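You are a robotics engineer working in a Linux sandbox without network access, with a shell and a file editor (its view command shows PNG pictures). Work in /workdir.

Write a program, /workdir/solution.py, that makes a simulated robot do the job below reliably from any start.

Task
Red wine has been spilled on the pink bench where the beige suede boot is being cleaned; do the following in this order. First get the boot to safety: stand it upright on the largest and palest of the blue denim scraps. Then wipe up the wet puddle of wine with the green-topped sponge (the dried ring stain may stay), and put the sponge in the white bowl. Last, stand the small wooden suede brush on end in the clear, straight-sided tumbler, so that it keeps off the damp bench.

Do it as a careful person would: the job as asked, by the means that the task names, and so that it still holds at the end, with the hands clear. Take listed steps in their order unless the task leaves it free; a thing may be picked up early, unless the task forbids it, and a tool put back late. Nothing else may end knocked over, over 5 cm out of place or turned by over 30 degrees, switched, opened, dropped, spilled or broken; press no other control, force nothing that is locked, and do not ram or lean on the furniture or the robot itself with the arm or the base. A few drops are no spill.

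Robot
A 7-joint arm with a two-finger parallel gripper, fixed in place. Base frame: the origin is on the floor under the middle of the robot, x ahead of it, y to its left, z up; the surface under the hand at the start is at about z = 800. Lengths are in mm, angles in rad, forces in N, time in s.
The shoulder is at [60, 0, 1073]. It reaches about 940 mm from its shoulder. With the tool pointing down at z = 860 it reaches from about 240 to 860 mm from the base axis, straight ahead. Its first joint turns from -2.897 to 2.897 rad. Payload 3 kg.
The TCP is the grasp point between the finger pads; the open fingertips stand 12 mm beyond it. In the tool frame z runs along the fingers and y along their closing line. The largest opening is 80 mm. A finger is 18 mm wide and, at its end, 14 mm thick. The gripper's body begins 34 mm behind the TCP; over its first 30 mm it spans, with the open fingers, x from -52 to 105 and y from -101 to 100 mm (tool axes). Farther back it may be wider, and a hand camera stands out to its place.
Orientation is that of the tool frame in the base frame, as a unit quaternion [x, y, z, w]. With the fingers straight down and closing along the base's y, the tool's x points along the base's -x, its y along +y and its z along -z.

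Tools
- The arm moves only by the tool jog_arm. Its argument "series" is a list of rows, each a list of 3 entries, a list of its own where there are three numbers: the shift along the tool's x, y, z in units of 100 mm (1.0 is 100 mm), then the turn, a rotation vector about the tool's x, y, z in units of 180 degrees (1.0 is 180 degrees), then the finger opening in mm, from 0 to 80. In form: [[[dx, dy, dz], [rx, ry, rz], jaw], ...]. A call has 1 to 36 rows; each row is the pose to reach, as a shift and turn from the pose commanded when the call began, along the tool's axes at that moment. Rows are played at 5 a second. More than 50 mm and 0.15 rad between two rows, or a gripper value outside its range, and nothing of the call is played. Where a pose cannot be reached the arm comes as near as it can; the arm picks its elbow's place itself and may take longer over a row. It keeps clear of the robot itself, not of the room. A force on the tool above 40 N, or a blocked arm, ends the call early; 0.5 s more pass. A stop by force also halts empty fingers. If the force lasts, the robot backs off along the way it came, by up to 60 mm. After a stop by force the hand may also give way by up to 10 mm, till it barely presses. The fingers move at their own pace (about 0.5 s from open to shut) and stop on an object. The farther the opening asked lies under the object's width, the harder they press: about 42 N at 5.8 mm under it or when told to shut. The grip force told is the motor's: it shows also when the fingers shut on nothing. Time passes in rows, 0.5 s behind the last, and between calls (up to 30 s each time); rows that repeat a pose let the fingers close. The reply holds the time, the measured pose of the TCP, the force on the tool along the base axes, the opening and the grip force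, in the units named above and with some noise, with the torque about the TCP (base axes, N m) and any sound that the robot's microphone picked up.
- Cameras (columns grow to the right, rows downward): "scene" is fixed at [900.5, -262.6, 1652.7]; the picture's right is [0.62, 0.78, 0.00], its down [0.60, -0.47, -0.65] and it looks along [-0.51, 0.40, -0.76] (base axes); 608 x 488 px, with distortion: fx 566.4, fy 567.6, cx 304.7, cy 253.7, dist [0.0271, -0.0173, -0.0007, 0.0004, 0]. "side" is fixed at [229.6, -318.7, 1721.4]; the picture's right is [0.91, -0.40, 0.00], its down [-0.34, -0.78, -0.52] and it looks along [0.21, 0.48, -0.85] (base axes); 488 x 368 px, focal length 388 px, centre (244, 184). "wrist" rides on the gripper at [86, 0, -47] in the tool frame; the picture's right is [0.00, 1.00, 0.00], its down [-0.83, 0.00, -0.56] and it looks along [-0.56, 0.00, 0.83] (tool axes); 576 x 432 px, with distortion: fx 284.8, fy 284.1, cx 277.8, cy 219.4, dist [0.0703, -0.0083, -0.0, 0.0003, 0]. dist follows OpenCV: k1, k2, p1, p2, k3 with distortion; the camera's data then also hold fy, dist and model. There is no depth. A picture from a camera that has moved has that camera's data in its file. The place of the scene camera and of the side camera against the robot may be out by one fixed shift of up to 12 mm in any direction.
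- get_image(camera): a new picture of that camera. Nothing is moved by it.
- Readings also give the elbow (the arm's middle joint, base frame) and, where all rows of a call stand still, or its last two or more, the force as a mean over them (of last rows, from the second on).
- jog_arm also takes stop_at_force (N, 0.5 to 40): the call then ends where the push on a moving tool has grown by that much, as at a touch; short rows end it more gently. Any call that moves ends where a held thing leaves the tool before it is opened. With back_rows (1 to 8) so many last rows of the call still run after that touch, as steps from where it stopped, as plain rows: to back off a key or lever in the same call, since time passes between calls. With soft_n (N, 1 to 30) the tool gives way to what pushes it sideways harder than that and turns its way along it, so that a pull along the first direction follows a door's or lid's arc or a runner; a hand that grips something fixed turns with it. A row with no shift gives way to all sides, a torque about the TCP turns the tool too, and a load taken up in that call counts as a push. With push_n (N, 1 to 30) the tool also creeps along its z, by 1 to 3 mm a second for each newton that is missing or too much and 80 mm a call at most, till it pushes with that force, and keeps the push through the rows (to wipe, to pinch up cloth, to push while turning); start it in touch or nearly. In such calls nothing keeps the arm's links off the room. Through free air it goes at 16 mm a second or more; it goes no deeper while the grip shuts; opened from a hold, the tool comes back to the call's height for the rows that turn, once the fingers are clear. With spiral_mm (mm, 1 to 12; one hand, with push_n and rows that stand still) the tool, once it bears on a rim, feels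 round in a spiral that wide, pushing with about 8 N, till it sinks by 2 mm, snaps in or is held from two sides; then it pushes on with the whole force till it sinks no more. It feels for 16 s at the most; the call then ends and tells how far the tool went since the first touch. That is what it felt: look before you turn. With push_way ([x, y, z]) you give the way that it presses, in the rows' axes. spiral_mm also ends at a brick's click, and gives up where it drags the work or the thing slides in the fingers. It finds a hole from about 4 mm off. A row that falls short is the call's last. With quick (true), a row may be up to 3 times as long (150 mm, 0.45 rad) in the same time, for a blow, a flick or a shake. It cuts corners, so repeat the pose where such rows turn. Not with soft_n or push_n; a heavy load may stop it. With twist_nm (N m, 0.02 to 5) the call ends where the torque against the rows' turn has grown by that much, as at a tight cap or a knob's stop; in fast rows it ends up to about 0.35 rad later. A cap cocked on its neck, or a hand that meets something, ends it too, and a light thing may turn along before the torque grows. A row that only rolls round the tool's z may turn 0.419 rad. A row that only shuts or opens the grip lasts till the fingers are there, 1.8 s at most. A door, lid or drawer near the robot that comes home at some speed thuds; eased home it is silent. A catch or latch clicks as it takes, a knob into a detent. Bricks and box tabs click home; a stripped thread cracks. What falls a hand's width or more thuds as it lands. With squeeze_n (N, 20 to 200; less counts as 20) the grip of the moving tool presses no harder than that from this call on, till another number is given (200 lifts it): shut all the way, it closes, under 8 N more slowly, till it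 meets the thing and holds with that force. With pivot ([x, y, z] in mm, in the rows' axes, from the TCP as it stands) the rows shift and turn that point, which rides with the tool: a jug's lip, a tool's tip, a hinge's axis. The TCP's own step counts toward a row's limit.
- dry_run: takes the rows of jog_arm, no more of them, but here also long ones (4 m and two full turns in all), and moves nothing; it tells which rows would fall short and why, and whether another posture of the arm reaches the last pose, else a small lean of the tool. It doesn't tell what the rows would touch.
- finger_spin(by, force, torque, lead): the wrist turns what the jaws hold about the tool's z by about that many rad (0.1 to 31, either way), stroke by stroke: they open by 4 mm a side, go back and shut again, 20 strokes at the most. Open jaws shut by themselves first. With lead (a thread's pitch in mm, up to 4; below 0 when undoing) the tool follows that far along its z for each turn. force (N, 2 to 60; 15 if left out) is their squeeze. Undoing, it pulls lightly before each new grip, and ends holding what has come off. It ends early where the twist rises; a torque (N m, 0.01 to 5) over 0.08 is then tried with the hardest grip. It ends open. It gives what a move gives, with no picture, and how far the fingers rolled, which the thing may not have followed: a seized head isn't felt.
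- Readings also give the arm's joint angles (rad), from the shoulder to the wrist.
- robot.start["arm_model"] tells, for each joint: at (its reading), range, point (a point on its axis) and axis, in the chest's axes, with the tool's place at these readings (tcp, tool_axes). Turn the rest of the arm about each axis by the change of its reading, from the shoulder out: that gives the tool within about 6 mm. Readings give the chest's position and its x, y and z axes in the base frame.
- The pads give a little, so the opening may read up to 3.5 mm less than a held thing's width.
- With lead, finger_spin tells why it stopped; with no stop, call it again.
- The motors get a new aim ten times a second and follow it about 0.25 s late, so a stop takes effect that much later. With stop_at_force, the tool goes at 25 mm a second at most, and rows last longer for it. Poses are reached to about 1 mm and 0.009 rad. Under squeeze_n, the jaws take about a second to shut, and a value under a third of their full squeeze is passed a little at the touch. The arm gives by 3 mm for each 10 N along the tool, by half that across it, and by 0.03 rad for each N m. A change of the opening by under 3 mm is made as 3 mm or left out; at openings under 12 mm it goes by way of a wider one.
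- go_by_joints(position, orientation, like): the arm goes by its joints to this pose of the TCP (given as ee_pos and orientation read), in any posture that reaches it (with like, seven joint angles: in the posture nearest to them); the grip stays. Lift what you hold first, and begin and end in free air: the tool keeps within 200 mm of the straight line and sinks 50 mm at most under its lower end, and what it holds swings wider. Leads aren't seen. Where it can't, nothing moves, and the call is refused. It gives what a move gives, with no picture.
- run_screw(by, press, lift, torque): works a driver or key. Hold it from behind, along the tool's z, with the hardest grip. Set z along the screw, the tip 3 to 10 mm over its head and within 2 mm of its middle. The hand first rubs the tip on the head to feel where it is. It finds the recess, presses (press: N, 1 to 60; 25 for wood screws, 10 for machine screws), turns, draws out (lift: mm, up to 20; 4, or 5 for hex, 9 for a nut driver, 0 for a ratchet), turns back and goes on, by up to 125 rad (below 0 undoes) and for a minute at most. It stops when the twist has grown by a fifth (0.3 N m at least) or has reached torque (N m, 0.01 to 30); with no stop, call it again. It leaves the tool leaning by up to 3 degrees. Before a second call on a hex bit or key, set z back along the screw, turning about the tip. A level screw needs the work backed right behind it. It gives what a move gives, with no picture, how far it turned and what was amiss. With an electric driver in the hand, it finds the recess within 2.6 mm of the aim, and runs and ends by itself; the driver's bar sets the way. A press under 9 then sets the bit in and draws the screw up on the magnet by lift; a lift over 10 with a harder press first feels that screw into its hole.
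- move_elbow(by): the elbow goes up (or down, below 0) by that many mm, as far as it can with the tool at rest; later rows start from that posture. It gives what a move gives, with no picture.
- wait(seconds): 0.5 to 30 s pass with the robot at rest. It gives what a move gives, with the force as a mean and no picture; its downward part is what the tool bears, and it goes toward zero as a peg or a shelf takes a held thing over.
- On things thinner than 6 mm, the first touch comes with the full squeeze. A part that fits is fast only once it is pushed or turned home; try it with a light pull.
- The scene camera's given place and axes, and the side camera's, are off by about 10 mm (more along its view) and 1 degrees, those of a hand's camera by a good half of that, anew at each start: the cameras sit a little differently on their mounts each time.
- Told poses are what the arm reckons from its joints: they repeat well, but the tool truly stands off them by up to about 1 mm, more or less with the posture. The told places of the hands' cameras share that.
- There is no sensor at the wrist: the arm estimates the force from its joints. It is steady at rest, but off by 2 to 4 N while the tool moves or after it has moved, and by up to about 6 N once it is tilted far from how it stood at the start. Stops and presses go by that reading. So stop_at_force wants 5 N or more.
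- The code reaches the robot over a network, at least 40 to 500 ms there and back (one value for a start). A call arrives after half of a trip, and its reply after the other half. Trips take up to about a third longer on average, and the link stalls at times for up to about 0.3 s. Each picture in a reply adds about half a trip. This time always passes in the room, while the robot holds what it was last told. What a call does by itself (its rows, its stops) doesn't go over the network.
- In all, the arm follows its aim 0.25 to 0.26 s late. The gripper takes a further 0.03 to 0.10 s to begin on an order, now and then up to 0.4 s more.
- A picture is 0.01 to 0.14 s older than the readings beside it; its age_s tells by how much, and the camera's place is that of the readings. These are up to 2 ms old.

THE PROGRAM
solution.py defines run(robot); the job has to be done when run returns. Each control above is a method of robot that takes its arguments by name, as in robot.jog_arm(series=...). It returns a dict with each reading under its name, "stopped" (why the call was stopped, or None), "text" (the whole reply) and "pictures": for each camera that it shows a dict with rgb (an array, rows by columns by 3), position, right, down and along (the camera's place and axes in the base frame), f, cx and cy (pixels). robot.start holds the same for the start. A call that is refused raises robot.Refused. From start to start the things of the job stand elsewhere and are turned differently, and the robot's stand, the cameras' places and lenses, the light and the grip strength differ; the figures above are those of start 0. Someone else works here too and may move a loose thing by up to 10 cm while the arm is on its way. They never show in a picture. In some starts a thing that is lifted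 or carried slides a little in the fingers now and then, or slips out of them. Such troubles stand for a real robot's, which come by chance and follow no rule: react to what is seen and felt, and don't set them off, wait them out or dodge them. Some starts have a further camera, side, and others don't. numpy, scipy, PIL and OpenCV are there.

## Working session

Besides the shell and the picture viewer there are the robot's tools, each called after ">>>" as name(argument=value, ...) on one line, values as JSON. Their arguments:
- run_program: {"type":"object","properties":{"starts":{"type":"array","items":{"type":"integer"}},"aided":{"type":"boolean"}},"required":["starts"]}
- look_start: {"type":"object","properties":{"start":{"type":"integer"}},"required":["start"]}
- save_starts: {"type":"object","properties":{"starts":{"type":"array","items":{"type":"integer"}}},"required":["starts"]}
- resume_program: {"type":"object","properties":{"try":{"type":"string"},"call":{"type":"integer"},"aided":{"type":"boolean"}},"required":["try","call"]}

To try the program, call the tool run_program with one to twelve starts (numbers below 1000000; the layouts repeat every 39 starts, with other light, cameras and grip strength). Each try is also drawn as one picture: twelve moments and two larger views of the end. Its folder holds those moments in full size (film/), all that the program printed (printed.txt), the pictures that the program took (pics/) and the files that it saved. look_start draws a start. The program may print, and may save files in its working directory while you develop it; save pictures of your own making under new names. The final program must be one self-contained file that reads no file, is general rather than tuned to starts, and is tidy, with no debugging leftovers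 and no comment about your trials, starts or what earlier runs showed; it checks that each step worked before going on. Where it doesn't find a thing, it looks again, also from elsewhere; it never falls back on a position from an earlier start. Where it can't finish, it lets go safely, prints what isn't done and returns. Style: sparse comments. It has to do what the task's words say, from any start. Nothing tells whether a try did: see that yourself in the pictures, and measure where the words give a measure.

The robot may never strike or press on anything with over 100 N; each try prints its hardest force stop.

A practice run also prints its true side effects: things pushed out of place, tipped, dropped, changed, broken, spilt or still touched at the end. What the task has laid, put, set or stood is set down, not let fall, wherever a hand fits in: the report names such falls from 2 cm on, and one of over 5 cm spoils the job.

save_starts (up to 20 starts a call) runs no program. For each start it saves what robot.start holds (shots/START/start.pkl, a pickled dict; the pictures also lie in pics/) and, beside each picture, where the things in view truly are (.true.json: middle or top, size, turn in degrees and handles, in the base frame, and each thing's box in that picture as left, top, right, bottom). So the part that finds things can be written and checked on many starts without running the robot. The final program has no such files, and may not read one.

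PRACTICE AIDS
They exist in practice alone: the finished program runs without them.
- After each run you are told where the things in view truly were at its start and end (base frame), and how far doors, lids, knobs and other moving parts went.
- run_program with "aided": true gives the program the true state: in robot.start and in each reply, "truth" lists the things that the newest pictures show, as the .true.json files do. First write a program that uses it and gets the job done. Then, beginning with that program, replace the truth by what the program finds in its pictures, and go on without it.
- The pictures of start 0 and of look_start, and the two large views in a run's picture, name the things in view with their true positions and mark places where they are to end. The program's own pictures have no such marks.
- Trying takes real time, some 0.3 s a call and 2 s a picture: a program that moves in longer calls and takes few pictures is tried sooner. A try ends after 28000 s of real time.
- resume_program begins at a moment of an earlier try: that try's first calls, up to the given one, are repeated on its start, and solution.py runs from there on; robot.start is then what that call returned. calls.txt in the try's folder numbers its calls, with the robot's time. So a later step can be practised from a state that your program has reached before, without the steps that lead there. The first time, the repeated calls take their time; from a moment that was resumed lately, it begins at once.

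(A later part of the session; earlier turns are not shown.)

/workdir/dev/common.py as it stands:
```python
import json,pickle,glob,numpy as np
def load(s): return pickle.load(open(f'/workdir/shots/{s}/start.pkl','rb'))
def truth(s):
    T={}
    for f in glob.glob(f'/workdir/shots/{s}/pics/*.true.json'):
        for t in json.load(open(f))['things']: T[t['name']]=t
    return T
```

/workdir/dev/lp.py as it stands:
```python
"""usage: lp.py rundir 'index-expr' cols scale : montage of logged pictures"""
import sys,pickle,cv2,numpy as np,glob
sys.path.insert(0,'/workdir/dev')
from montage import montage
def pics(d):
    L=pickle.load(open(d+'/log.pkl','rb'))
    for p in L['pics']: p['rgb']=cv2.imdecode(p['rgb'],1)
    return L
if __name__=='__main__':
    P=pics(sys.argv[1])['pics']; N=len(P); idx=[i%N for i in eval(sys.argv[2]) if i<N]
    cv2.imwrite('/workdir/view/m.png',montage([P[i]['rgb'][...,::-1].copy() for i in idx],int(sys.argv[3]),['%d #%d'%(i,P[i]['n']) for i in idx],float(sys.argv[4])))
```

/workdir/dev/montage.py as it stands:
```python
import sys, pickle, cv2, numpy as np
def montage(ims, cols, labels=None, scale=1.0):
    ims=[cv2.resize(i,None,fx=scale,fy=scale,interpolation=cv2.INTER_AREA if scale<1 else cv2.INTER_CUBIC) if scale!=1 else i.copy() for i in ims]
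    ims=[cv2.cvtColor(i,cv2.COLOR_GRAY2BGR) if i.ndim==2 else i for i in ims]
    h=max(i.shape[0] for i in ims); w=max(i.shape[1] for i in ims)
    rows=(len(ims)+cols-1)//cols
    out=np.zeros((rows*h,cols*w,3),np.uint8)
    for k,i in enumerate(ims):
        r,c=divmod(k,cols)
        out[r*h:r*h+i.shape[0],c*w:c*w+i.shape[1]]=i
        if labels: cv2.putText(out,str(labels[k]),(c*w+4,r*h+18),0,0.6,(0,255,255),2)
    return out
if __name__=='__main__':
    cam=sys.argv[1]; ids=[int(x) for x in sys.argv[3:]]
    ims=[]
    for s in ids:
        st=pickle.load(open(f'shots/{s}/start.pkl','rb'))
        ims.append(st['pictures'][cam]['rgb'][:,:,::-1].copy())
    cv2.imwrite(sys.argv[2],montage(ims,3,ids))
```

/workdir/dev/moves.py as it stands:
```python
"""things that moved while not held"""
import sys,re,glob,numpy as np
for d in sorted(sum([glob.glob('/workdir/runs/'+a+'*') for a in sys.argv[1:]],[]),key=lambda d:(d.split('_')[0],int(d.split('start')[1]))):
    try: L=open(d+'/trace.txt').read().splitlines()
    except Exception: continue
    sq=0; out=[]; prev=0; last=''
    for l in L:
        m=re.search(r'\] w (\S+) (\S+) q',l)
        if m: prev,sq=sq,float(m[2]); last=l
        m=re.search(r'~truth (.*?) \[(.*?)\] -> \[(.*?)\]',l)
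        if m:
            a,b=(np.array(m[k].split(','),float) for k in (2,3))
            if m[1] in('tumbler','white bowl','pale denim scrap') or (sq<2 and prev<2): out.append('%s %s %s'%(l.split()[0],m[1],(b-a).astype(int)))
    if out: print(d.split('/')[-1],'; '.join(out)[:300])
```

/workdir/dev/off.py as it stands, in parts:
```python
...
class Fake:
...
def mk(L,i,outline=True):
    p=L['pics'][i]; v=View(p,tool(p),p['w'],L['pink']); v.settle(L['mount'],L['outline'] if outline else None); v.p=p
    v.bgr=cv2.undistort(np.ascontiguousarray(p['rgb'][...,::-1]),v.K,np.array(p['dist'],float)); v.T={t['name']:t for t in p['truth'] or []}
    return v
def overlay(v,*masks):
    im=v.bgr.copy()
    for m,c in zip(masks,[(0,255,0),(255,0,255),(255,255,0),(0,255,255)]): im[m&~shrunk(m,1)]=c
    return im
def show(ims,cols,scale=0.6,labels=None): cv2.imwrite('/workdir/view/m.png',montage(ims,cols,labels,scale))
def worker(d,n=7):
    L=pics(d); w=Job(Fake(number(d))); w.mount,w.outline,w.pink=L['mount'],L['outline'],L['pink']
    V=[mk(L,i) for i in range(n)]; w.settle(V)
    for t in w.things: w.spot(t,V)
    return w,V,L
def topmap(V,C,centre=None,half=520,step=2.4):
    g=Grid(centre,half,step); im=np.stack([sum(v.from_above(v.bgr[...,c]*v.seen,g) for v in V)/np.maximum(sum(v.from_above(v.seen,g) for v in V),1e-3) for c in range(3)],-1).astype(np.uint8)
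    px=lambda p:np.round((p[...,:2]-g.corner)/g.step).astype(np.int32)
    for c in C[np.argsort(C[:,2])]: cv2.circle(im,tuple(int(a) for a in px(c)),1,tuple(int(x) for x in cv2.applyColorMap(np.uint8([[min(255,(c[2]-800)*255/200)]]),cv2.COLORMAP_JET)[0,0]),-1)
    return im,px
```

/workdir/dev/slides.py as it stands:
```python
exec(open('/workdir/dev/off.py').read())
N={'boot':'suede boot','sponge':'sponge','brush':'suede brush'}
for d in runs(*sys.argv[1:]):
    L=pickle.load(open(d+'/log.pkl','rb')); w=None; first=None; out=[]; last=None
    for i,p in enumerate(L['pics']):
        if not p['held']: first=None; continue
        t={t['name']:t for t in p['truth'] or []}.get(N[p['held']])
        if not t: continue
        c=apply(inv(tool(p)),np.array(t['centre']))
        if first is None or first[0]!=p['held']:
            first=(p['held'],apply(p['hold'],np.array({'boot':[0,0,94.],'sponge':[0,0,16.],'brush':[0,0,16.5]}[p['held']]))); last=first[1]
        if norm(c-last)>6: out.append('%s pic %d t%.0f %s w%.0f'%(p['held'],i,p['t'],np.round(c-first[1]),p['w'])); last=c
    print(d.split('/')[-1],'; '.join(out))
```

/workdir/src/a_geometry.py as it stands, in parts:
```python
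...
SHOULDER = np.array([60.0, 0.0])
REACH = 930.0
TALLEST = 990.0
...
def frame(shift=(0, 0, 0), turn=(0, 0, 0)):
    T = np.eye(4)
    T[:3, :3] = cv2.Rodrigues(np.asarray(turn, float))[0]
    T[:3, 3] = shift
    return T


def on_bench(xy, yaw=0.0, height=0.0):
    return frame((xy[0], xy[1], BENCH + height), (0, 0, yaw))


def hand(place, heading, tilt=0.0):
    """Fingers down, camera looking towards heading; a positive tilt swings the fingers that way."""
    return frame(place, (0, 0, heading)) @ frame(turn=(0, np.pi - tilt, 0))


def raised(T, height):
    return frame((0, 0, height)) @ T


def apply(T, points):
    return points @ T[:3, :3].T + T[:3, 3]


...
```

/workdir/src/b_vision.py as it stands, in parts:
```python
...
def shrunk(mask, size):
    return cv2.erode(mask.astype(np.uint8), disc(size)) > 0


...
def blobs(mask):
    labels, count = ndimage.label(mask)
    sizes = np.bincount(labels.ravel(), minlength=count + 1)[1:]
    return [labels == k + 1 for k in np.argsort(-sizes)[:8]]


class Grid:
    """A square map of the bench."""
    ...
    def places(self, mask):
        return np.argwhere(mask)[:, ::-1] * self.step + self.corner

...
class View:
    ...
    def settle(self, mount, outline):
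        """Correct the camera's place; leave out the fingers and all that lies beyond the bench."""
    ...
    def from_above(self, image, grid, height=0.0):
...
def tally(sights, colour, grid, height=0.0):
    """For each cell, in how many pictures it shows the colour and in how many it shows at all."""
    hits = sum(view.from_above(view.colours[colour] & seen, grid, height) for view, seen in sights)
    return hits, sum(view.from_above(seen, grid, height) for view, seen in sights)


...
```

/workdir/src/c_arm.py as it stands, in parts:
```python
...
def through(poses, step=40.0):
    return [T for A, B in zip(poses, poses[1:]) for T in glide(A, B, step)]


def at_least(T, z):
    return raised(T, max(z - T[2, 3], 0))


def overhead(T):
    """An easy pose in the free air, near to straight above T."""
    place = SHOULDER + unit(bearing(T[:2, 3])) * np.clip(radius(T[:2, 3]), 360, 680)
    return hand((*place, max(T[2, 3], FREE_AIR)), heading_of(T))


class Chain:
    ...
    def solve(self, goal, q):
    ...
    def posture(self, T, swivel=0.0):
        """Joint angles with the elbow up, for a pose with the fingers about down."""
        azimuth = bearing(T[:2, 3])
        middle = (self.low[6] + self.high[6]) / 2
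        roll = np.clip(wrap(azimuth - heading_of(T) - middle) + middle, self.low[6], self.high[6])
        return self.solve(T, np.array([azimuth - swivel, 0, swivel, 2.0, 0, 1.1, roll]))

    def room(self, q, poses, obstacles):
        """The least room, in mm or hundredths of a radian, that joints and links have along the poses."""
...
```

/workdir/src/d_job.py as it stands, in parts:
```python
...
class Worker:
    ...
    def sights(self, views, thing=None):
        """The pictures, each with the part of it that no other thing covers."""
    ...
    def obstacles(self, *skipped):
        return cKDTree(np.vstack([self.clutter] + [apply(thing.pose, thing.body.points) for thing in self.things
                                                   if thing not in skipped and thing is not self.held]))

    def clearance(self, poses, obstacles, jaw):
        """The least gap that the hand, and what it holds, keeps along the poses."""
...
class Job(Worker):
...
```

>>> run_program(starts=[52,92,132,172,212,252,292,332,372,412,452,492], aided=true)

```text
start 52: the program ran to its end; ended at 163 s after 105 calls; force stops 0; side effects: none; picture: runs/013_start52/film.png
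truly, at the start (base frame, mm): suede boot middle [580.0, 347.0, 894.0], turned 4.0 degrees; pale denim scrap middle [311.0, 598.0, 801.0], its own corners [[311.0, 475.0, 801.0], [428.0, 620.0, 802.0], [314.0, 715.0, 801.0], [197.0, 570.0, 801.0]], 100% lying open; sponge middle [79.0, 375.0, 816.0]; white bowl middle [53.0, 588.0, 831.0], turned -52.0 degrees; suede brush middle [556.0, 37.0, 816.0], turned -75.0 degrees; tumbler middle [333.0, 71.0, 855.0], turned -102.0 degrees
truly, at the end (base frame, mm): suede boot middle [309.0, 599.0, 895.0], turned 8.0 degrees; pale denim scrap middle [311.0, 598.0, 801.0], its own corners [[311.0, 476.0, 801.0], [428.0, 620.0, 802.0], [315.0, 716.0, 801.0], [197.0, 571.0, 801.0]], 100% lying open; sponge middle [54.0, 590.0, 833.0]; white bowl middle [53.0, 588.0, 831.0], turned -52.0 degrees; suede brush middle [332.0, 72.0, 869.0], turned 117.0 degrees; tumbler middle [333.0, 71.0, 855.0], turned -102.0 degrees; wine glass middle [234.0, 884.0, 902.0], turned 45.0 degrees; small spray bottle trigger middle [417.0, 841.0, 980.0], turned to -0.0 degrees (shut 0.0, open 20.0)
truly, parts that move: small spray bottle trigger turns from 0 (shut) to 20 (open) degrees: -0 at the start, -0 to -0 on the way, -0 at the end; shoe care drawer slides from 0 (shut) to 340 (open) mm: 0 at the start, 0 to 0 on the way, 0 at the end

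start 92: the program ran to its end; ended at 257 s after 181 calls; force stops 0; side effects: sponge was laid on the spill, not wiped over it; picture: runs/013_start92/film.png
truly, at the start (base frame, mm): suede boot middle [606.0, 451.0, 894.0], turned 26.0 degrees; pale denim scrap middle [311.0, 739.0, 801.0], its own corners [[311.0, 616.0, 801.0], [428.0, 761.0, 802.0], [314.0, 857.0, 801.0], [197.0, 711.0, 801.0]], 100% lying open; sponge middle [171.0, 567.0, 816.0]; white bowl middle [6.0, 778.0, 831.0], turned 54.0 degrees; suede brush middle [562.0, 184.0, 816.0], turned -90.0 degrees; tumbler middle [352.0, 501.0, 855.0], turned -57.0 degrees
truly, at the end (base frame, mm): suede boot middle [312.0, 741.0, 895.0], turned 25.0 degrees; pale denim scrap middle [314.0, 744.0, 801.0], its own corners [[314.0, 622.0, 801.0], [431.0, 767.0, 802.0], [318.0, 862.0, 801.0], [200.0, 717.0, 801.0]], 100% lying open; sponge middle [173.0, 569.0, 816.0]; white bowl middle [6.0, 778.0, 831.0], turned 54.0 degrees; suede brush middle [562.0, 184.0, 816.0], turned -90.0 degrees; tumbler middle [352.0, 501.0, 855.0], turned -57.0 degrees
truly, parts that move: shoe care drawer slides from 0 (shut) to 340 (open) mm: 0 at the start, 0 to 0 on the way, 0 at the end; small spray bottle trigger turns from 0 (shut) to 20 (open) degrees: -0 at the start, -0 to -0 on the way, -0 at the end
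Not done (there is no clear way for the arm): the wine is not wiped up; the sponge is not in the bowl; the brush is not in the tumbler.

start 132: the program ran to its end; ended at 211 s after 147 calls; force stops 0; side effects: none; picture: runs/013_start132/film.png
truly, at the start (base frame, mm): suede boot middle [501.0, 348.0, 894.0], turned 79.0 degrees; pale denim scrap middle [311.0, 668.0, 801.0], its own corners [[311.0, 546.0, 801.0], [428.0, 691.0, 802.0], [314.0, 786.0, 801.0], [197.0, 641.0, 801.0]], 100% lying open; sponge middle [178.0, 552.0, 816.0]; white bowl middle [111.0, 762.0, 831.0], turned -151.0 degrees; suede brush middle [279.0, 225.0, 816.0], turned -4.0 degrees; tumbler middle [553.0, 138.0, 855.0], turned -41.0 degrees
truly, at the end (base frame, mm): suede boot middle [309.0, 671.0, 895.0], turned -83.0 degrees; pale denim scrap middle [310.0, 668.0, 801.0], its own corners [[311.0, 545.0, 801.0], [427.0, 691.0, 802.0], [313.0, 786.0, 801.0], [196.0, 640.0, 801.0]], 100% lying open; sponge middle [111.0, 762.0, 833.0]; white bowl middle [111.0, 762.0, 831.0], turned -151.0 degrees; suede brush middle [360.0, 184.0, 816.0], turned -1.0 degrees; tumbler middle [553.0, 138.0, 855.0], turned -41.0 degrees; left-foot mop slipper middle [764.0, 276.0, 843.0], turned 47.0 degrees; craft drawer middle [580.0, 155.0, 673.0], slid to 0.0 (shut 0.0, open 340.0); mop sole middle [884.0, 155.0, 808.0], turned 43.0 degrees
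truly, parts that move: shoe care drawer slides from 0 (shut) to 340 (open) mm: 0 at the start, 0 to 0 on the way, 0 at the end; small spray bottle trigger turns from 0 (shut) to 20 (open) degrees: -0 at the start, -0 to -0 on the way, -0 at the end; craft drawer slides from 0 (shut) to 340 (open) mm: 0 at the start, 0 to 0 on the way, 0 at the end
Not done (there is no clear way for the arm): the brush is not in the tumbler.

start 172: the program ran to its end; ended at 162 s after 103 calls; force stops 0; side effects: none; picture: runs/013_start172/film.png
truly, at the start (base frame, mm): suede boot middle [565.0, 381.0, 894.0], turned -174.0 degrees; pale denim scrap middle [275.0, 633.0, 801.0], its own corners [[275.0, 510.0, 801.0], [392.0, 655.0, 802.0], [279.0, 750.0, 801.0], [161.0, 605.0, 801.0]], 100% lying open; sponge middle [74.0, 408.0, 816.0]; white bowl middle [2.0, 651.0, 831.0], turned -134.0 degrees; suede brush middle [434.0, 261.0, 816.0], turned 120.0 degrees; tumbler middle [421.0, 16.0, 855.0], turned -115.0 degrees
truly, at the end (base frame, mm): suede boot middle [276.0, 634.0, 895.0], turned -178.0 degrees; pale denim scrap middle [275.0, 634.0, 801.0], its own corners [[275.0, 511.0, 801.0], [392.0, 656.0, 802.0], [278.0, 751.0, 801.0], [161.0, 605.0, 801.0]], 100% lying open; sponge middle [1.0, 652.0, 833.0]; white bowl middle [2.0, 651.0, 831.0], turned -134.0 degrees; suede brush middle [421.0, 16.0, 869.0], turned 120.0 degrees; tumbler middle [421.0, 16.0, 855.0], turned -115.0 degrees; wine glass middle [198.0, 919.0, 902.0], turned 45.0 degrees
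truly, parts that move: small spray bottle trigger turns from 0 (shut) to 20 (open) degrees: -0 at the start, -0 to -0 on the way, -0 at the end

start 212: the program ran to its end; ended at 189 s after 108 calls; force stops 0; side effects: none; picture: runs/013_start212/film.png
truly, at the start (base frame, mm): suede boot middle [563.0, 370.0, 894.0], turned 42.0 degrees; pale denim scrap middle [311.0, 668.0, 801.0], its own corners [[311.0, 546.0, 801.0], [428.0, 691.0, 802.0], [314.0, 786.0, 801.0], [197.0, 641.0, 801.0]], 100% lying open; sponge middle [150.0, 518.0, 816.0]; white bowl middle [144.0, 820.0, 831.0], turned 94.0 degrees; suede brush middle [494.0, 37.0, 816.0], turned 110.0 degrees; tumbler middle [533.0, 170.0, 855.0], turned 133.0 degrees
truly, at the end (base frame, mm): suede boot middle [313.0, 669.0, 895.0], turned 4.0 degrees; pale denim scrap middle [311.0, 669.0, 801.0], its own corners [[311.0, 546.0, 801.0], [428.0, 691.0, 802.0], [315.0, 786.0, 801.0], [197.0, 641.0, 801.0]], 100% lying open; sponge middle [144.0, 822.0, 834.0]; white bowl middle [144.0, 820.0, 831.0], turned 94.0 degrees; suede brush middle [536.0, 176.0, 869.0], turned -135.0 degrees; tumbler middle [533.0, 170.0, 855.0], turned 133.0 degrees; wine glass middle [234.0, 955.0, 902.0], turned 45.0 degrees
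truly, parts that move: small spray bottle trigger turns from 0 (shut) to 20 (open) degrees: -0 at the start, -0 to -0 on the way, -0 at the end

start 252: the program ran to its end; ended at 188 s after 113 calls; force stops 0; side effects: none; picture: runs/013_start252/film.png
truly, at the start (base frame, mm): suede boot middle [519.0, 474.0, 894.0], turned 128.0 degrees; pale denim scrap middle [311.0, 739.0, 801.0], its own corners [[311.0, 616.0, 801.0], [428.0, 762.0, 802.0], [314.0, 857.0, 801.0], [196.0, 711.0, 801.0]], 100% lying open; sponge middle [224.0, 592.0, 816.0]; white bowl middle [38.0, 785.0, 831.0], turned -177.0 degrees; suede brush middle [572.0, 129.0, 816.0], turned -88.0 degrees; tumbler middle [346.0, 240.0, 855.0], turned 55.0 degrees
truly, at the end (base frame, mm): suede boot middle [316.0, 738.0, 895.0], turned 171.0 degrees; pale denim scrap middle [310.0, 739.0, 801.0], its own corners [[309.0, 616.0, 801.0], [428.0, 760.0, 802.0], [315.0, 856.0, 801.0], [196.0, 712.0, 801.0]], 100% lying open; sponge middle [38.0, 785.0, 833.0]; white bowl middle [38.0, 785.0, 831.0], turned -177.0 degrees; suede brush middle [341.0, 244.0, 869.0], turned 122.0 degrees; tumbler middle [346.0, 240.0, 855.0], turned 55.0 degrees
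truly, parts that move: shoe care drawer slides from 0 (shut) to 340 (open) mm: 0 at the start, 0 to 0 on the way, 0 at the end

start 292: the program ran to its end; ended at 292 s after 179 calls; force stops 0; side effects: none; picture: runs/013_start292/film.png
truly, at the start (base frame, mm): suede boot middle [691.0, -53.0, 894.0], turned -166.0 degrees; pale denim scrap middle [692.0, 253.0, 801.0], its own corners [[605.0, 166.0, 801.0], [791.0, 186.0, 802.0], [778.0, 334.0, 801.0], [592.0, 314.0, 801.0]], 100% lying open; sponge middle [560.0, 107.0, 816.0]; white bowl middle [446.0, 490.0, 831.0], turned -69.0 degrees; suede brush middle [436.0, -351.0, 816.0], turned -172.0 degrees; tumbler middle [336.0, -43.0, 855.0], turned 37.0 degrees
truly, at the end (base frame, mm): suede boot middle [693.0, 255.0, 895.0], turned 141.0 degrees; pale denim scrap middle [692.0, 253.0, 801.0], its own corners [[606.0, 166.0, 801.0], [791.0, 186.0, 802.0], [778.0, 334.0, 801.0], [592.0, 314.0, 801.0]], 100% lying open; sponge middle [447.0, 489.0, 833.0]; white bowl middle [446.0, 490.0, 831.0], turned -69.0 degrees; suede brush middle [336.0, -43.0, 869.0], turned 90.0 degrees; tumbler middle [336.0, -43.0, 855.0], turned 36.0 degrees; wine glass middle [840.0, 510.0, 902.0], turned 0.0 degrees
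truly, parts that move: small spray bottle trigger turns from 0 (shut) to 20 (open) degrees: -0 at the start, -0 to -0 on the way, -0 at the end; shoe care drawer slides from 0 (shut) to 340 (open) mm: 0 at the start, 0 to 0 on the way, 0 at the end; craft drawer slides from 0 (shut) to 340 (open) mm: 0 at the start, 0 to 0 on the way, 0 at the end

start 332: the program ran to its end; ended at 166 s after 107 calls; force stops 0; side effects: none; picture: runs/013_start332/film.png
truly, at the start (base frame, mm): suede boot middle [570.0, -43.0, 894.0], turned -98.0 degrees; pale denim scrap middle [642.0, 253.0, 801.0], its own corners [[555.0, 166.0, 801.0], [741.0, 186.0, 802.0], [728.0, 334.0, 801.0], [542.0, 314.0, 801.0]], 100% lying open; sponge middle [459.0, 267.0, 816.0]; white bowl middle [381.0, 479.0, 831.0], turned -78.0 degrees; suede brush middle [309.0, -173.0, 816.0], turned 175.0 degrees; tumbler middle [317.0, -84.0, 855.0], turned -12.0 degrees
truly, at the end (base frame, mm): suede boot middle [644.0, 255.0, 895.0], turned -126.0 degrees; pale denim scrap middle [642.0, 253.0, 801.0], its own corners [[555.0, 166.0, 801.0], [741.0, 186.0, 802.0], [728.0, 334.0, 801.0], [542.0, 314.0, 801.0]], 100% lying open; sponge middle [382.0, 479.0, 833.0]; white bowl middle [381.0, 479.0, 831.0], turned -78.0 degrees; suede brush middle [317.0, -77.0, 869.0], turned -73.0 degrees; tumbler middle [317.0, -84.0, 855.0], turned -12.0 degrees; wine glass middle [790.0, 510.0, 902.0], turned 0.0 degrees
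truly, parts that move: small spray bottle trigger turns from 0 (shut) to 20 (open) degrees: -0 at the start, -0 to -0 on the way, -0 at the end; shoe care drawer slides from 0 (shut) to 340 (open) mm: 0 at the start, 0 to 0 on the way, 0 at the end

start 372: the program ran to its end; ended at 176 s after 108 calls; force stops 0; side effects: none; picture: runs/013_start372/film.png
truly, at the start (base frame, mm): suede boot middle [610.0, 497.0, 894.0], turned 118.0 degrees; pale denim scrap middle [381.0, 668.0, 801.0], its own corners [[381.0, 546.0, 801.0], [499.0, 691.0, 802.0], [385.0, 786.0, 801.0], [267.0, 641.0, 801.0]], 100% lying open; sponge middle [204.0, 572.0, 816.0]; white bowl middle [11.0, 636.0, 831.0], turned -155.0 degrees; suede brush middle [617.0, 60.0, 816.0], turned 105.0 degrees; tumbler middle [458.0, 110.0, 855.0], turned 61.0 degrees
truly, at the end (base frame, mm): suede boot middle [382.0, 668.0, 895.0], turned 94.0 degrees; pale denim scrap middle [382.0, 668.0, 801.0], its own corners [[382.0, 545.0, 801.0], [499.0, 691.0, 802.0], [385.0, 786.0, 801.0], [268.0, 640.0, 801.0]], 100% lying open; sponge middle [11.0, 636.0, 833.0]; white bowl middle [11.0, 636.0, 831.0], turned -155.0 degrees; suede brush middle [458.0, 111.0, 869.0], turned -105.0 degrees; tumbler middle [458.0, 110.0, 855.0], turned 62.0 degrees
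truly, parts that move: small spray bottle trigger turns from 0 (shut) to 20 (open) degrees: -0 at the start, -0 to -0 on the way, -0 at the end; shoe care drawer slides from 0 (shut) to 340 (open) mm: 0 at the start, 0 to 0 on the way, 0 at the end

start 412: the program ran to its end; ended at 168 s after 107 calls; force stops 1, the hardest at 40 N; side effects: none; picture: runs/013_start412/film.png
truly, at the start (base frame, mm): suede boot middle [597.0, 55.0, 894.0], turned -157.0 degrees; pale denim scrap middle [642.0, 253.0, 801.0], its own corners [[555.0, 166.0, 801.0], [741.0, 186.0, 802.0], [728.0, 334.0, 801.0], [542.0, 314.0, 801.0]], 100% lying open; sponge middle [322.0, 261.0, 816.0]; white bowl middle [439.0, 481.0, 831.0], turned -14.0 degrees; suede brush middle [336.0, -296.0, 816.0], turned -18.0 degrees; tumbler middle [389.0, -149.0, 855.0], turned -138.0 degrees
truly, at the end (base frame, mm): suede boot middle [641.0, 252.0, 895.0], turned -131.0 degrees; pale denim scrap middle [642.0, 253.0, 801.0], its own corners [[555.0, 166.0, 801.0], [741.0, 186.0, 802.0], [728.0, 333.0, 801.0], [542.0, 314.0, 801.0]], 100% lying open; sponge middle [438.0, 482.0, 833.0]; white bowl middle [439.0, 481.0, 831.0], turned -14.0 degrees; suede brush middle [387.0, -147.0, 869.0], turned 116.0 degrees; tumbler middle [389.0, -149.0, 855.0], turned -137.0 degrees; wine glass middle [790.0, 510.0, 902.0], turned 0.0 degrees
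truly, parts that move: small spray bottle trigger turns from 0 (shut) to 20 (open) degrees: -0 at the start, -0 to -0 on the way, -0 at the end; shoe care drawer slides from 0 (shut) to 340 (open) mm: 0 at the start, 0 to 0 on the way, 0 at the end

start 452: the program ran to its end; ended at 163 s after 103 calls; force stops 0; side effects: none; picture: runs/013_start452/film.png
truly, at the start (base frame, mm): suede boot middle [683.0, 212.0, 894.0], turned -148.0 degrees; pale denim scrap middle [593.0, 527.0, 801.0], its own corners [[593.0, 404.0, 801.0], [711.0, 549.0, 802.0], [597.0, 644.0, 801.0], [479.0, 499.0, 801.0]], 100% lying open; sponge middle [418.0, 309.0, 816.0]; white bowl middle [256.0, 499.0, 831.0], turned -24.0 degrees; suede brush middle [595.0, 54.0, 816.0], turned -36.0 degrees; tumbler middle [704.0, -25.0, 855.0], turned -178.0 degrees
truly, at the end (base frame, mm): suede boot middle [594.0, 527.0, 895.0], turned -174.0 degrees; pale denim scrap middle [594.0, 527.0, 801.0], its own corners [[595.0, 404.0, 801.0], [711.0, 550.0, 802.0], [597.0, 645.0, 801.0], [480.0, 499.0, 801.0]], 100% lying open; sponge middle [257.0, 499.0, 833.0]; white bowl middle [256.0, 499.0, 831.0], turned -25.0 degrees; suede brush middle [704.0, -23.0, 869.0], turned -62.0 degrees; tumbler middle [703.0, -25.0, 855.0], turned -178.0 degrees; wine glass middle [516.0, 813.0, 902.0], turned 45.0 degrees
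truly, parts that move: shoe care drawer slides from 0 (shut) to 340 (open) mm: 0 at the start, 0 to 0 on the way, 0 at the end

start 492: the program ran to its end; ended at 14 s after 9 calls; force stops 0; side effects: sponge was laid on the spill, not wiped over it; picture: runs/013_start492/film.png
truly, at the start (base frame, mm): suede boot middle [607.0, 379.0, 894.0], turned -135.0 degrees; pale denim scrap middle [346.0, 704.0, 801.0], its own corners [[346.0, 581.0, 801.0], [463.0, 726.0, 802.0], [349.0, 821.0, 801.0], [232.0, 676.0, 801.0]], 100% lying open; sponge middle [198.0, 600.0, 816.0]; white bowl middle [53.0, 790.0, 831.0], turned 25.0 degrees; suede brush middle [362.0, 346.0, 816.0], turned -110.0 degrees; tumbler middle [456.0, 185.0, 855.0], turned -130.0 degrees
truly, at the end (base frame, mm): suede boot middle [607.0, 379.0, 894.0], turned -135.0 degrees; pale denim scrap middle [346.0, 704.0, 801.0], its own corners [[346.0, 581.0, 801.0], [463.0, 726.0, 802.0], [349.0, 821.0, 801.0], [232.0, 676.0, 801.0]], 100% lying open; sponge middle [198.0, 600.0, 816.0]; white bowl middle [53.0, 790.0, 831.0], turned 25.0 degrees; suede brush middle [362.0, 346.0, 816.0], turned -110.0 degrees; tumbler middle [456.0, 185.0, 855.0], turned -130.0 degrees
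Not done (the arm fell short): the boot is not on the pale denim scrap; the wine is not wiped up; the sponge is not in the bowl; the brush is not in the tumbler.
```

```bash
cd /workdir && python3 dev/sum.py 013 | awk '/^==/{n=0} n++<14' | cut -c1-170; python3 dev/slides.py 013; python3 dev/moves.py 013; cut -c1-250 runs/013_start492/trace.txt
```

```text
== 013_start52 layout 13  163.3 
   66.6 carry cpu 6.0
   82.8 look_for_wine 3
== 013_start92 layout 14  256.8 
   41.4 lower 15.21
   61.6 !! carry Trouble there is no clear way for the arm
   61.6 !! wipe Trouble there is no clear way for the arm
   77.1 let_go
   94.2 !! carry Trouble there is no clear way for the arm
   94.2 !! wipe Trouble there is no clear way for the arm
   110.0 let_go
   127.3 !! carry Trouble there is no clear way for the arm
   127.3 !! wipe Trouble there is no clear way for the arm
   143.6 let_go
   161.5 !! carry Trouble there is no clear way for the arm
   161.5 !! wipe Trouble there is no clear way for the arm
   177.3 let_go
== 013_start132 layout 15  210.9 
   108.5 spot bowl False <111.4 760.5 800.0 0.0 0.0 0.0> err [ 0.4 -1.5] yaw  m 0.51
   118.3 watch brush 60.26
   120.2 watch brush 32.74
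   120.2 !! reach_over Trouble there is no clear way for the arm
   120.2 !! stand_brush Trouble there is no clear way for the arm
   125.1 let_go
   137.7 brush_in_tumbler False
   137.7 !! reach_over Trouble there is no clear way for the arm
   137.7 !! stand_brush Trouble there is no clear way for the arm
   139.4 let_go
   152.0 brush_in_tumbler False
   152.0 !! reach_over Trouble there is no clear way for the arm
   152.0 !! stand_brush Trouble there is no clear way for the arm
== 013_start172 layout 16  162.2 
   39.9 lower 13.51
== 013_start212 layout 17  188.5 
   96.1    choose 1080 evals 76 cost 4.98 strain 2.04 0 -90 False
   117.6 spot bowl False <143.4 818.7 800.0 0.0 0.0 -0.0> err [-0.6 -1.3] yaw  m 0.49
   186.0 spot bowl False <144.0 819.6 800.0 0.0 0.0 -0.1> err [ 0.  -0.4] yaw  m 0.65
== 013_start252 layout 18  187.4 
   39.7 lower 13.95
   42.5   #30 jog 3 [ 319  738 1052] h-101 t4 F [-0.7, 0.7, -0.9] w 51.90 0.00  out of reach, approached as far as the arm can=row 3 (row 3: the arm is stretched; short b
   42.5 !! stand_boot Trouble the arm fell short
   47.1 let_go
   185.4 spot bowl False <37.8 784.7 800.0 0.0 0.0 -0.0> err [-0.2 -0.3] yaw  m 0.50
== 013_start292 layout 19  291.8 
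   130.1 !! carry Trouble stopped in row 4: the held thing left the tool; the commanded pose is now the measured one
   130.1 !! stand_brush Trouble stopped in row 4: the held thing left the tool; the commanded pose is now the measured one
   135.2 let_go
   143.7 spot bowl False <445.7 489.4 800.0 0.0 0.0 -0.0> err [-0.3 -0.6] yaw  m 0.49
   149.3 brush_in_tumbler False
   167.2 !! carry Trouble stopped in row 3: the held thing left the tool; the commanded pose is now the measured one
   167.2 !! stand_brush Trouble stopped in row 3: the held thing left the tool; the commanded pose is now the measured one
   172.1 let_go
   180.5 spot bowl False <445.7 489.4 800.0 0.0 0.0 -0.0> err [-0.3 -0.6] yaw  m 0.49
   185.9 brush_in_tumbler False
   204.2   #130 jog 36 [ 383 -385  974] h-158 t40 F [-2.2, 0.5, -1.0] w 0.00 28.70 stopped in row 5: the held thing left the tool; the commanded pose is  heard=thud stopp
   204.2 !! carry Trouble stopped in row 5: the held thing left the tool; the commanded pose is now the measured one
   204.2 !! stand_brush Trouble stopped in row 5: the held thing left the tool; the commanded pose is now the measured one
== 013_start332 layout 20  165.3 
== 013_start372 layout 21  175.8 
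== 013_start412 layout 22  168.2 
   68.3 carry cpu 4.1
   144.0   #91 jog 3 [ 383 -154  925] h60 t49 F [0.1, -0.3, 1.0] w 47.80 0.10 stopped in row 1: the force on the tool passed its limit at 40 N (the  stopped in row 1=the 
== 013_start452 layout 23  162.4 
== 013_start492 layout 24   14.1 
   7.4 calibrate 3 <2.3 3.9 5.9 -0.3 -0.3 0.0> 32
   7.4 spot bowl True <54.7 799.4 800.0 0.0 0.0 -0.0> err [1.7 9.4] yaw  m 0.99
   7.4   REFUSED go_by_joints it found no way there; nothing moved
   12.9   #7 jog 6 [ -70  347 1260] h110 t8 F [0.5, 0.2, 1.2] w 80.00 0.00  out of reach, approached as far as the arm can=row 5 (row 5: the arm would meet the robot's bo
   12.9 !! survey Trouble the arm fell short
   14.1 let_go
013_start52 sponge pic 22 t86 [-6. -0.  3.] w33
013_start92 boot pic 11 t36 [-1.  1.  6.] w14; sponge pic 33 t127 [-6.  0.  2.] w34; sponge pic 41 t162 [-6. -0.  2.] w34
013_start132 
013_start172 
013_start212 
013_start252 
013_start292 
013_start332 
013_start372 
013_start412 
013_start452 
013_start492 
013_start132 118.3 suede brush [ 51 -26   0]; 120.2 suede brush [ 28 -14  -1]
   3.1   #1 go_ 0 [ 432   72 1260] h10 t8 F [1.2, -0.2, 0.9] w 80.00 0.00 q [ 0.2 -0.4  0.   2.   0.   1.7  0. ] 
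   3.1   #2 pic 0 wrist
   5.2   #3 go_ 0 [ 313  284 1260] h48 t8 F [1.1, -0.3, 1.0] w 80.00 0.00 q [ 0.8 -0.4  0.   2.   0.   1.7 -0. ] 
   5.2   #4 pic 1 wrist
   7.4   #5 go_ 0 [  89  379 1260] h85 t8 F [0.9, -0.4, 0.7] w 80.00 0.10 q [ 1.5 -0.4  0.   2.   0.   1.7  0. ] 
   7.4   #6 pic 2 wrist
   7.4 calibrate 3 <2.3 3.9 5.9 -0.3 -0.3 0.0> 32
   7.4 spot boot True <612.0 380.7 800.0 -0.0 -0.0 -134.6> err [5.  1.7] yaw 0 m 0.91 cpu 1.0
   7.4 spot sponge True <199.1 605.3 800.0 0.0 0.0 41.4> err [1.1 5.3] yaw  m 0.95 cpu 0.1
   7.4 spot bowl True <54.7 799.4 800.0 0.0 0.0 -0.0> err [1.7 9.4] yaw  m 0.99 cpu 0.0
   7.4 spot brush True <366.1 350.4 800.0 0.0 0.0 70.5> err [4.1 4.4] yaw -180 m 0.99 cpu 0.3
   7.4 spot tumbler True <462.0 186.0 800.0 0.0 0.0 0.0> err [6. 1.] yaw  m 1.75 cpu 0.2
   7.4   REFUSED go_by_joints it found no way there; nothing moved
  12.9   #7 jog 6 [ -70  347 1260] h110 t8 F [0.5, 0.2, 1.2] w 80.00 0.00 q [ 2.8 -0.6 -0.6  2.  -0.3  1.8  0.3]  out of reach, approached as far as the arm can=row 5 (row 5: the arm would meet the robot's body; short by 10.0 mm and 0.035 rad)
  12.9 !! survey Trouble the arm fell short
  14.1   #8 jog 3 [ -69  347 1260] h110 t8 F [0.8, 0.3, 0.9] w 80.00 0.00 q [ 2.8 -0.6 -0.6  2.  -0.3  1.8  0.3] 
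  14.1 let_go cpu 0.0
```

```bash
cd /workdir && grep -n "heard=thud\|left the tool" -B5 -A3 runs/013_start292/trace.txt | grep -v "pic\|jog 3 " | cut -c1-190 | sed -n 1,60p; grep -n "passed its limit" -B7 -A6 runs/013_start412/trace.txt | cut -c1-260
```

```text
157- 125.1   #80 jog 2 [ 386 -358  851] h-172 t41 F [-1.8, 0.5, -3.4] w 39.90 36.70 q [-1.2  0.2  0.2  2.5  1.5  0.6  0.7] 
158- 125.1       ~truth suede brush [436.0, -351.0, 817.0] -> [436.0, -351.0, 842.0] yaw -172.00 tilt 0
160- 125.1 check_hold brush off [-0.  0. -0.] tilt 0 w 39.90 <21.5 0.4 52.1 168.2 -0.4 63.5> cpu 0.5
161- 125.1    choose 1440 evals 168 cost 1.37 strain 1.10 0 0 True cpu 2.7
162: 130.1   #82 jog 36 [ 385 -358  938] h-171 t41 F [-2.8, -0.4, -0.1] w 0.00 28.70 q [-1.1 -0.   0.2  2.5  1.3  0.7  1. ] stopped in row 4: the held thing left the tool; the commanded pose
163- 130.1       ~truth suede brush [436.0, -351.0, 842.0] -> [436.0, -352.0, 816.0] yaw -162.00 tilt 0
164: 130.1 !! carry Trouble stopped in row 4: the held thing left the tool; the commanded pose is now the measured one
165: 130.1 !! stand_brush Trouble stopped in row 4: the held thing left the tool; the commanded pose is now the measured one
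166- 131.2   #83 jog 2 [ 385 -357 1010] h-172 t41 F [-1.9, 1.3, -0.1] w 0.00 29.00 q [-1.1 -0.2  0.2  2.5  1.1  0.8  1.2] 
167- 133.3   #84 jog 6 [ 385 -357 1100] h-172 t0 F [-0.5, 0.6, -1.0] w 0.00 28.80 q [-1.4 -0.2  0.5  2.2  0.1  1.1  2.1] 
--
202- 162.7   #104 jog 2 [ 387 -368  850] h-162 t41 F [-1.1, -0.4, -1.4] w 39.90 37.00 q [-1.2  0.3  0.2  2.4  1.2  0.7  0.7] 
203- 162.7       ~truth suede brush [436.0, -352.0, 817.0] -> [435.0, -352.0, 841.0] yaw -162.00 tilt 0
205- 162.7 check_hold brush off [ 0.  1. -0.] tilt 0 w 39.90 <21.3 0.3 52.7 168.3 -0.5 63.5> cpu 0.5
206- 162.7    choose 1440 evals 160 cost 1.32 strain 1.04 0 0 True cpu 2.5
207: 167.2   #106 jog 36 [ 388 -368  926] h-162 t41 F [-2.7, 0.1, -1.5] w 0.00 19.70 q [-1.2  0.1  0.2  2.5  1.1  0.8  0.9] stopped in row 3: the held thing left the tool; the commanded pose
208- 167.2       ~truth suede brush [435.0, -352.0, 841.0] -> [429.0, -366.0, 816.0] yaw -159.00 tilt 0
209: 167.2 !! carry Trouble stopped in row 3: the held thing left the tool; the commanded pose is now the measured one
210: 167.2 !! stand_brush Trouble stopped in row 3: the held thing left the tool; the commanded pose is now the measured one
212- 170.4   #108 jog 6 [ 387 -368 1100] h-162 t0 F [-1.3, 0.5, -1.1] w 0.00 20.10 q [-1.2 -0.2  0.4  2.2  0.1  1.1  1.9] 
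--
247- 199.1   #128 jog 2 [ 382 -385  849] h-158 t40 F [-2.6, 0.6, -3.1] w 39.90 37.10 q [-0.8  0.3 -0.2  2.4  1.2  0.8  0.7] 
248- 199.1       ~truth suede brush [429.0, -367.0, 817.0] -> [429.0, -367.0, 841.0] yaw -159.00 tilt 0
250- 199.1 check_hold brush off [ 0. -1.  0.] tilt 0 w 39.90 <21.2 -0.8 51.8 -168.4 0.2 -63.3> cpu 0.5
251- 199.1    choose 1440 evals 156 cost 1.30 strain 1.30 0 0 True cpu 2.6
252: 204.2   #130 jog 36 [ 383 -385  974] h-158 t40 F [-2.2, 0.5, -1.0] w 0.00 28.70 q [-0.8  0.  -0.2  2.4  1.   0.9  1. ] stopped in row 5: the held thing left the tool; the commanded pose
253- 204.2       ~truth suede brush [429.0, -367.0, 841.0] -> [429.0, -368.0, 816.0] yaw -159.00 tilt 0
254: 204.2 !! carry Trouble stopped in row 5: the held thing left the tool; the commanded pose is now the measured one
255: 204.2 !! stand_brush Trouble stopped in row 5: the held thing left the tool; the commanded pose is now the measured one
256- 205.1   #131 jog 1 [ 383 -385 1010] h-158 t40 F [-2.9, 0.3, -1.8] w 0.00 28.80 q [-0.8 -0.1 -0.2  2.4  0.9  0.9  1.1] 
257- 207.0   #132 jog 6 [ 383 -385 1100] h-159 t0 F [-1.5, 1.2, -2.0] w 0.00 28.60 q [-0.8 -0.2 -0.   2.2 -0.   1.1  1.9] 
175- 135.6       ~truth suede brush [388.0, -149.0, 992.0] -> [388.0, -148.0, 980.0] yaw 168.00 tilt 90
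176- 139.1   #88 jog 14 stop_at_force=7 [ 384 -155  978] h59 t49 F [0.3, -0.8, 1.0] w 40.00 28.80 q [-0.4 -0.3 -0.4  2.7  0.8  1.1 -2.3] 
177- 139.1       ~truth suede brush [388.0, -148.0, 980.0] -> [388.0, -148.0, 928.0] yaw -111.00 tilt 90
178- 139.1   #89 pic 35 wrist
179- 143.1   #90 jog 16 stop_at_force=6 [ 383 -155  924] h59 t49 F [0.6, -0.4, 2.6] w 40.00 28.40 q [-0.3 -0.1 -0.4  2.7  0.9  1.1 -2.5] stopped in row 15: the force on the tool changed by as much as was ask stopped in row 15=the force on the tool changed by a
180- 143.1       ~truth suede brush [388.0, -148.0, 928.0] -> [387.0, -147.0, 874.0] yaw -98.00 tilt 90
181- 143.1 lower 9.76 cpu 0.0
182: 144.0   #91 jog 3 [ 383 -154  925] h60 t49 F [0.1, -0.3, 1.0] w 47.80 0.10 q [-0.3 -0.1 -0.4  2.7  0.9  1.1 -2.5] stopped in row 1: the force on the tool passed its limit at 40 N (the  stopped in row 1=the force on the tool passed its limit at 40 N (the r
183- 145.4   #92 jog 3 [ 383 -154  925] h59 t49 F [0.1, -0.4, 1.0] w 56.00 0.10 q [-0.3 -0.1 -0.4  2.7  0.9  1.1 -2.5] 
184- 146.9   #93 jog 4 [ 375 -168  978] h60 t49 F [0.1, -0.2, -1.0] w 56.00 0.10 q [-0.4 -0.3 -0.5  2.7  0.8  1.1 -2.3] 
185- 146.9 stand_brush cpu 2.4
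186- 147.8   #94 jog 1 [ 376 -168 1011] h59 t48 F [0.9, -0.6, -1.4] w 56.00 0.00 q [-0.4 -0.4 -0.4  2.7  0.7  1.2 -2.3] 
187- 150.0   #95 jog 8 [ 378 -170 1100] h60 t0 F [2.1, -0.2, -1.2] w 56.00 0.10 q [-0.6 -0.6  0.1  2.6  0.   1.2 -1.6] 
188- 152.1   #96 go_ 0 [ 412 -113 1100] h32 t25 F [0.4, -1.0, -0.4] w 56.00 0.00 q [-0.2 -0.4  0.1  2.4 -0.3  1.5 -0.7] 
```

```bash
cd /workdir && cat > /tmp/t.py <<'E'
exec(open('/workdir/dev/off.py').read())
ims=[]
L=pics('runs/013_start492')
for i in (1,2):
    v=mk(L,i); ims.append(overlay(v,v.colours['blue'],v.colours['wine'],v.seen))
w,V,L=worker('runs/013_start92'); im,px=topmap(V,L['clutter'],(330,520),300,1.3)
for t in w.things:
    for u in px(apply(t.pose,t.body.points)): cv2.circle(im,tuple(map(int,u)),0,(0,255,0),-1)
for u in px(L['wine'][::9]): cv2.circle(im,tuple(map(int,u)),0,(255,255,255),-1)
ims.append(im[::-1].copy())
w,V,L=worker('runs/013_start132'); im,px=topmap(V,L['clutter'],(400,250),300,1.3)
for t in w.things:
    for u in px(apply(t.pose,t.body.points)): cv2.circle(im,tuple(map(int,u)),0,(0,255,0),-1)
ims.append(im[::-1].copy())
L=pics('runs/013_start292'); idx=[i for i,p in enumerate(L['pics']) if p['held']=='brush']
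for i in idx[:2]: ims.append(mk(L,i).bgr)
show(ims,3,0.85)
E
python3 /tmp/t.py
```

```text
(no output)
```

View /workdir/view/m.png

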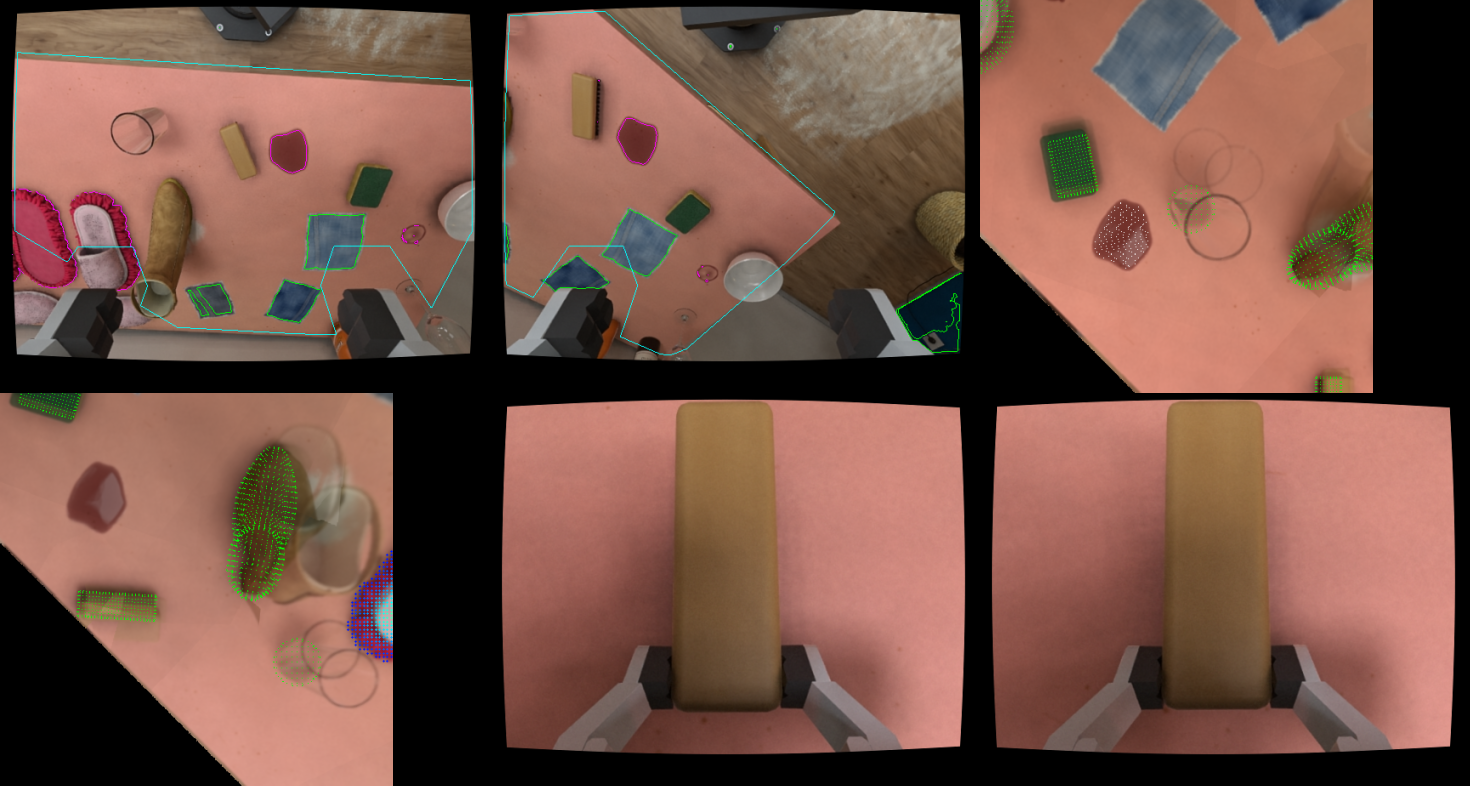

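```bash
cd /workdir && sed -n '288,312p' runs/013_start292/trace.txt | grep -v " pic " | cut -c1-170; grep "choose" runs/013_start132/trace.txt | tail -3; cat > /tmp/t.py <<'E'
exec(open('/workdir/dev/off.py').read())
L=pics('runs/013_start492'); w=Job(Fake(492)); V=[mk(L,i) for i in range(3)]; w.settle(V); sights=w.sights(V)
grid = Grid(SHOULDER, REACH + 200, 3.0)
hits, looks = tally(sights, "blue", grid, 2)
light = sum(view.from_above(view.tones[..., 2] * (view.colours["blue"] & seen), grid, 2) for view, seen in sights)
for piece in blobs(shrunk((hits > 0.5) & (hits > 0.4 * looks), 2)): print(piece.sum(),grid.places(piece).mean(0),light[piece].sum() / hits[piece].sum())
print(w.outline)
w,V,L=worker('runs/013_start132'); w.clutter=L['clutter']; w.boot.pose=on_bench((309,671),-1.45); w.brush.pose=on_bench((360,184),0)
obs=w.obstacles(w.brush); c=w.arm.chain; np.set_printoptions(precision=2)
for end in (0,np.pi):
  for slant in (0.82,0.72,0.6,0.5,0.35):
    T=w.brush.pose@frame(turn=(0, 0, end)) @ hand((50, 0, 25), 0, -slant)
    way=[overhead(T), at_least(raised(T, 110), TALLEST + 20), T]
    o=[]
    for sw in (0,0.5,-0.5,1,-1):
        q=c.posture(way[0],sw); o.append(round(c.room(q,through(way,70),obs)))
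    q=c.posture(way[0],0)
    for P in through(way,70): q=c.solve(P,q) if q is not None else None
    print(round(end),slant,round(w.clearance([raised(T,h) for h in (0,30,60,100,150)],obs,62)),o,q)
E
python3 /tmp/t.py
```

```text
 232.6 spot brush True <429.1 -368.1 800.0 0.0 0.0 20.4> err [ 0.1 -0.1] yaw 179 m 1.00 cpu 0.0
 232.6 watch brush 0.73 cpu 0.1
 234.5   #151 jog 3 [ 382 -386  825] h-159 t41 F [-1.2, -0.3, -1.1] w 39.90 36.90 q [-0.9  0.4 -0.2  2.3  1.3  0.8  0.6] 
 235.6   #152 jog 2 [ 382 -385  850] h-159 t41 F [-2.0, 1.6, -3.8] w 39.90 36.90 q [-0.8  0.3 -0.2  2.4  1.2  0.8  0.7] 
 235.6       ~truth suede brush [429.0, -368.0, 817.0] -> [429.0, -368.0, 842.0] yaw -159.00 tilt 0
 235.6 check_hold brush off [ 1. -0.  0.] tilt 0 w 39.90 <20.8 -0.1 51.5 168.2 0.1 63.5> cpu 0.5
 235.6    choose 1440 evals 156 cost 1.30 strain 1.37 0 0 True cpu 2.5
 247.0   #154 jog 36 [ 404 -214 1051] h-30 t12 F [0.2, 0.2, -2.0] w 39.90 36.70 q [-0.6 -0.3  0.   2.4 -0.   1.2 -0. ] 
 247.0       ~truth suede brush [429.0, -368.0, 842.0] -> [369.0, -193.0, 1019.0] yaw -31.00 tilt 29
 253.3   #155 jog 28 [ 424  -51 1051] h89 t14 F [-2.2, -1.1, -2.8] w 39.90 36.20 q [ 0.  -0.5 -0.3  2.6  0.1  1.1 -1.8] 
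 253.3       ~truth suede brush [369.0, -193.0, 1019.0] -> [423.0, -72.0, 1005.0] yaw 90.00 tilt 56
 253.3 check_hold brush off [ 0. -0. -1.] tilt 56 w 39.90 <20.8 -0.1 51.5 168.2 0.1 63.5> cpu 0.5
 253.3 carry cpu 3.1
 253.3 spot tumbler True <336.0 -42.5 800.0 0.0 0.0 0.0> err [0.  0.5] yaw  m 1.14 cpu 0.0
 253.3 watch tumbler 0.50 cpu 0.1
 257.0   #158 jog 9 [ 335  -51 1043] h89 t48 F [-0.7, -0.1, -2.8] w 39.90 36.60 q [ 0.  -0.7 -0.6  2.8  0.4  1.4 -2.2] 
 257.0       ~truth suede brush [424.0, -72.0, 1005.0] -> [335.0, -43.0, 993.0] yaw 41.00 tilt 90
 257.0 check_hold brush off [-0. -0. -0.] tilt 90 w 39.90 <20.8 -0.1 51.5 168.2 0.1 63.5> cpu 0.5
 258.9   #160 jog 2 [ 337  -52 1030] h89 t48 F [-0.5, 0.3, -1.8] w 39.90 36.30 q [ 0.  -0.6 -0.7  2.8  0.4  1.3 -2.2] 
 258.9       ~truth suede brush [335.0, -43.0, 993.0] -> [337.0, -43.0, 980.0] yaw -74.00 tilt 90
  90.0    choose 1080 evals 2 cost 1.59 strain 0.00 35 0 False cpu 0.0
 110.4    choose 24 evals 2 cost 0.00 strain 0.07 <50.0 0.0 25.0 -0.0 -138.7 -0.0> 0 cpu 0.0
 118.3    choose 24 evals 11 cost 1.10 strain 0.38 <50.0 0.0 25.0 -0.0 -151.4 -0.0> 0 cpu 0.1
1050 [582.7 815.3] -0.7092604
686 [725.4 654. ] -0.6326363
228 [299.2 649.6] -0.25996852
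58 [789.  653.4] -0.5975784
2 [775.  611.5] -0.57797885
1 [769. 595.] -0.45606208
[[1142. -484.]
 [1352. -154.]
 [1304.  140.]
 [ 986.  632.]
 [ 488. 1142.]
 [ 398. 1220.]
 [ 368. 1226.]
 [ 302. 1190.]
 [-160.  704.]
 [-172.  674.]
 [ 938. -448.]
 [1004. -472.]
 [1112. -490.]]
0 0.82 1 [-2, -2, -2, -2, -2] [ 0.49  0.45 -0.13  2.17  0.32  1.33  0.14]
0 0.72 2 [-15, -15, -15, -15, -15] [ 0.49  0.39 -0.12  2.25  0.31  1.21  0.16]
0 0.6 4 [-7, -7, -7, -7, -7] [ 0.5   0.32 -0.11  2.34  0.29  1.07  0.18]
0 0.5 10 [1, 1, 1, 1, 1] [ 0.51  0.27 -0.09  2.41  0.27  0.94  0.2 ]
0 0.35 27 [14, 14, 14, 14, 14] [ 0.52  0.21 -0.07  2.51  0.24  0.75  0.24]
3 0.82 35 [0, 0, 0, -62, -47] None
3 0.72 35 [0, 0, 0, -63, -35] None
3 0.6 35 [0, 0, -4, -61, -5] None
3 0.5 35 [0, 0, 0, -61, 0] None
3 0.35 35 [0, 0, -21, -58, -26] None
```

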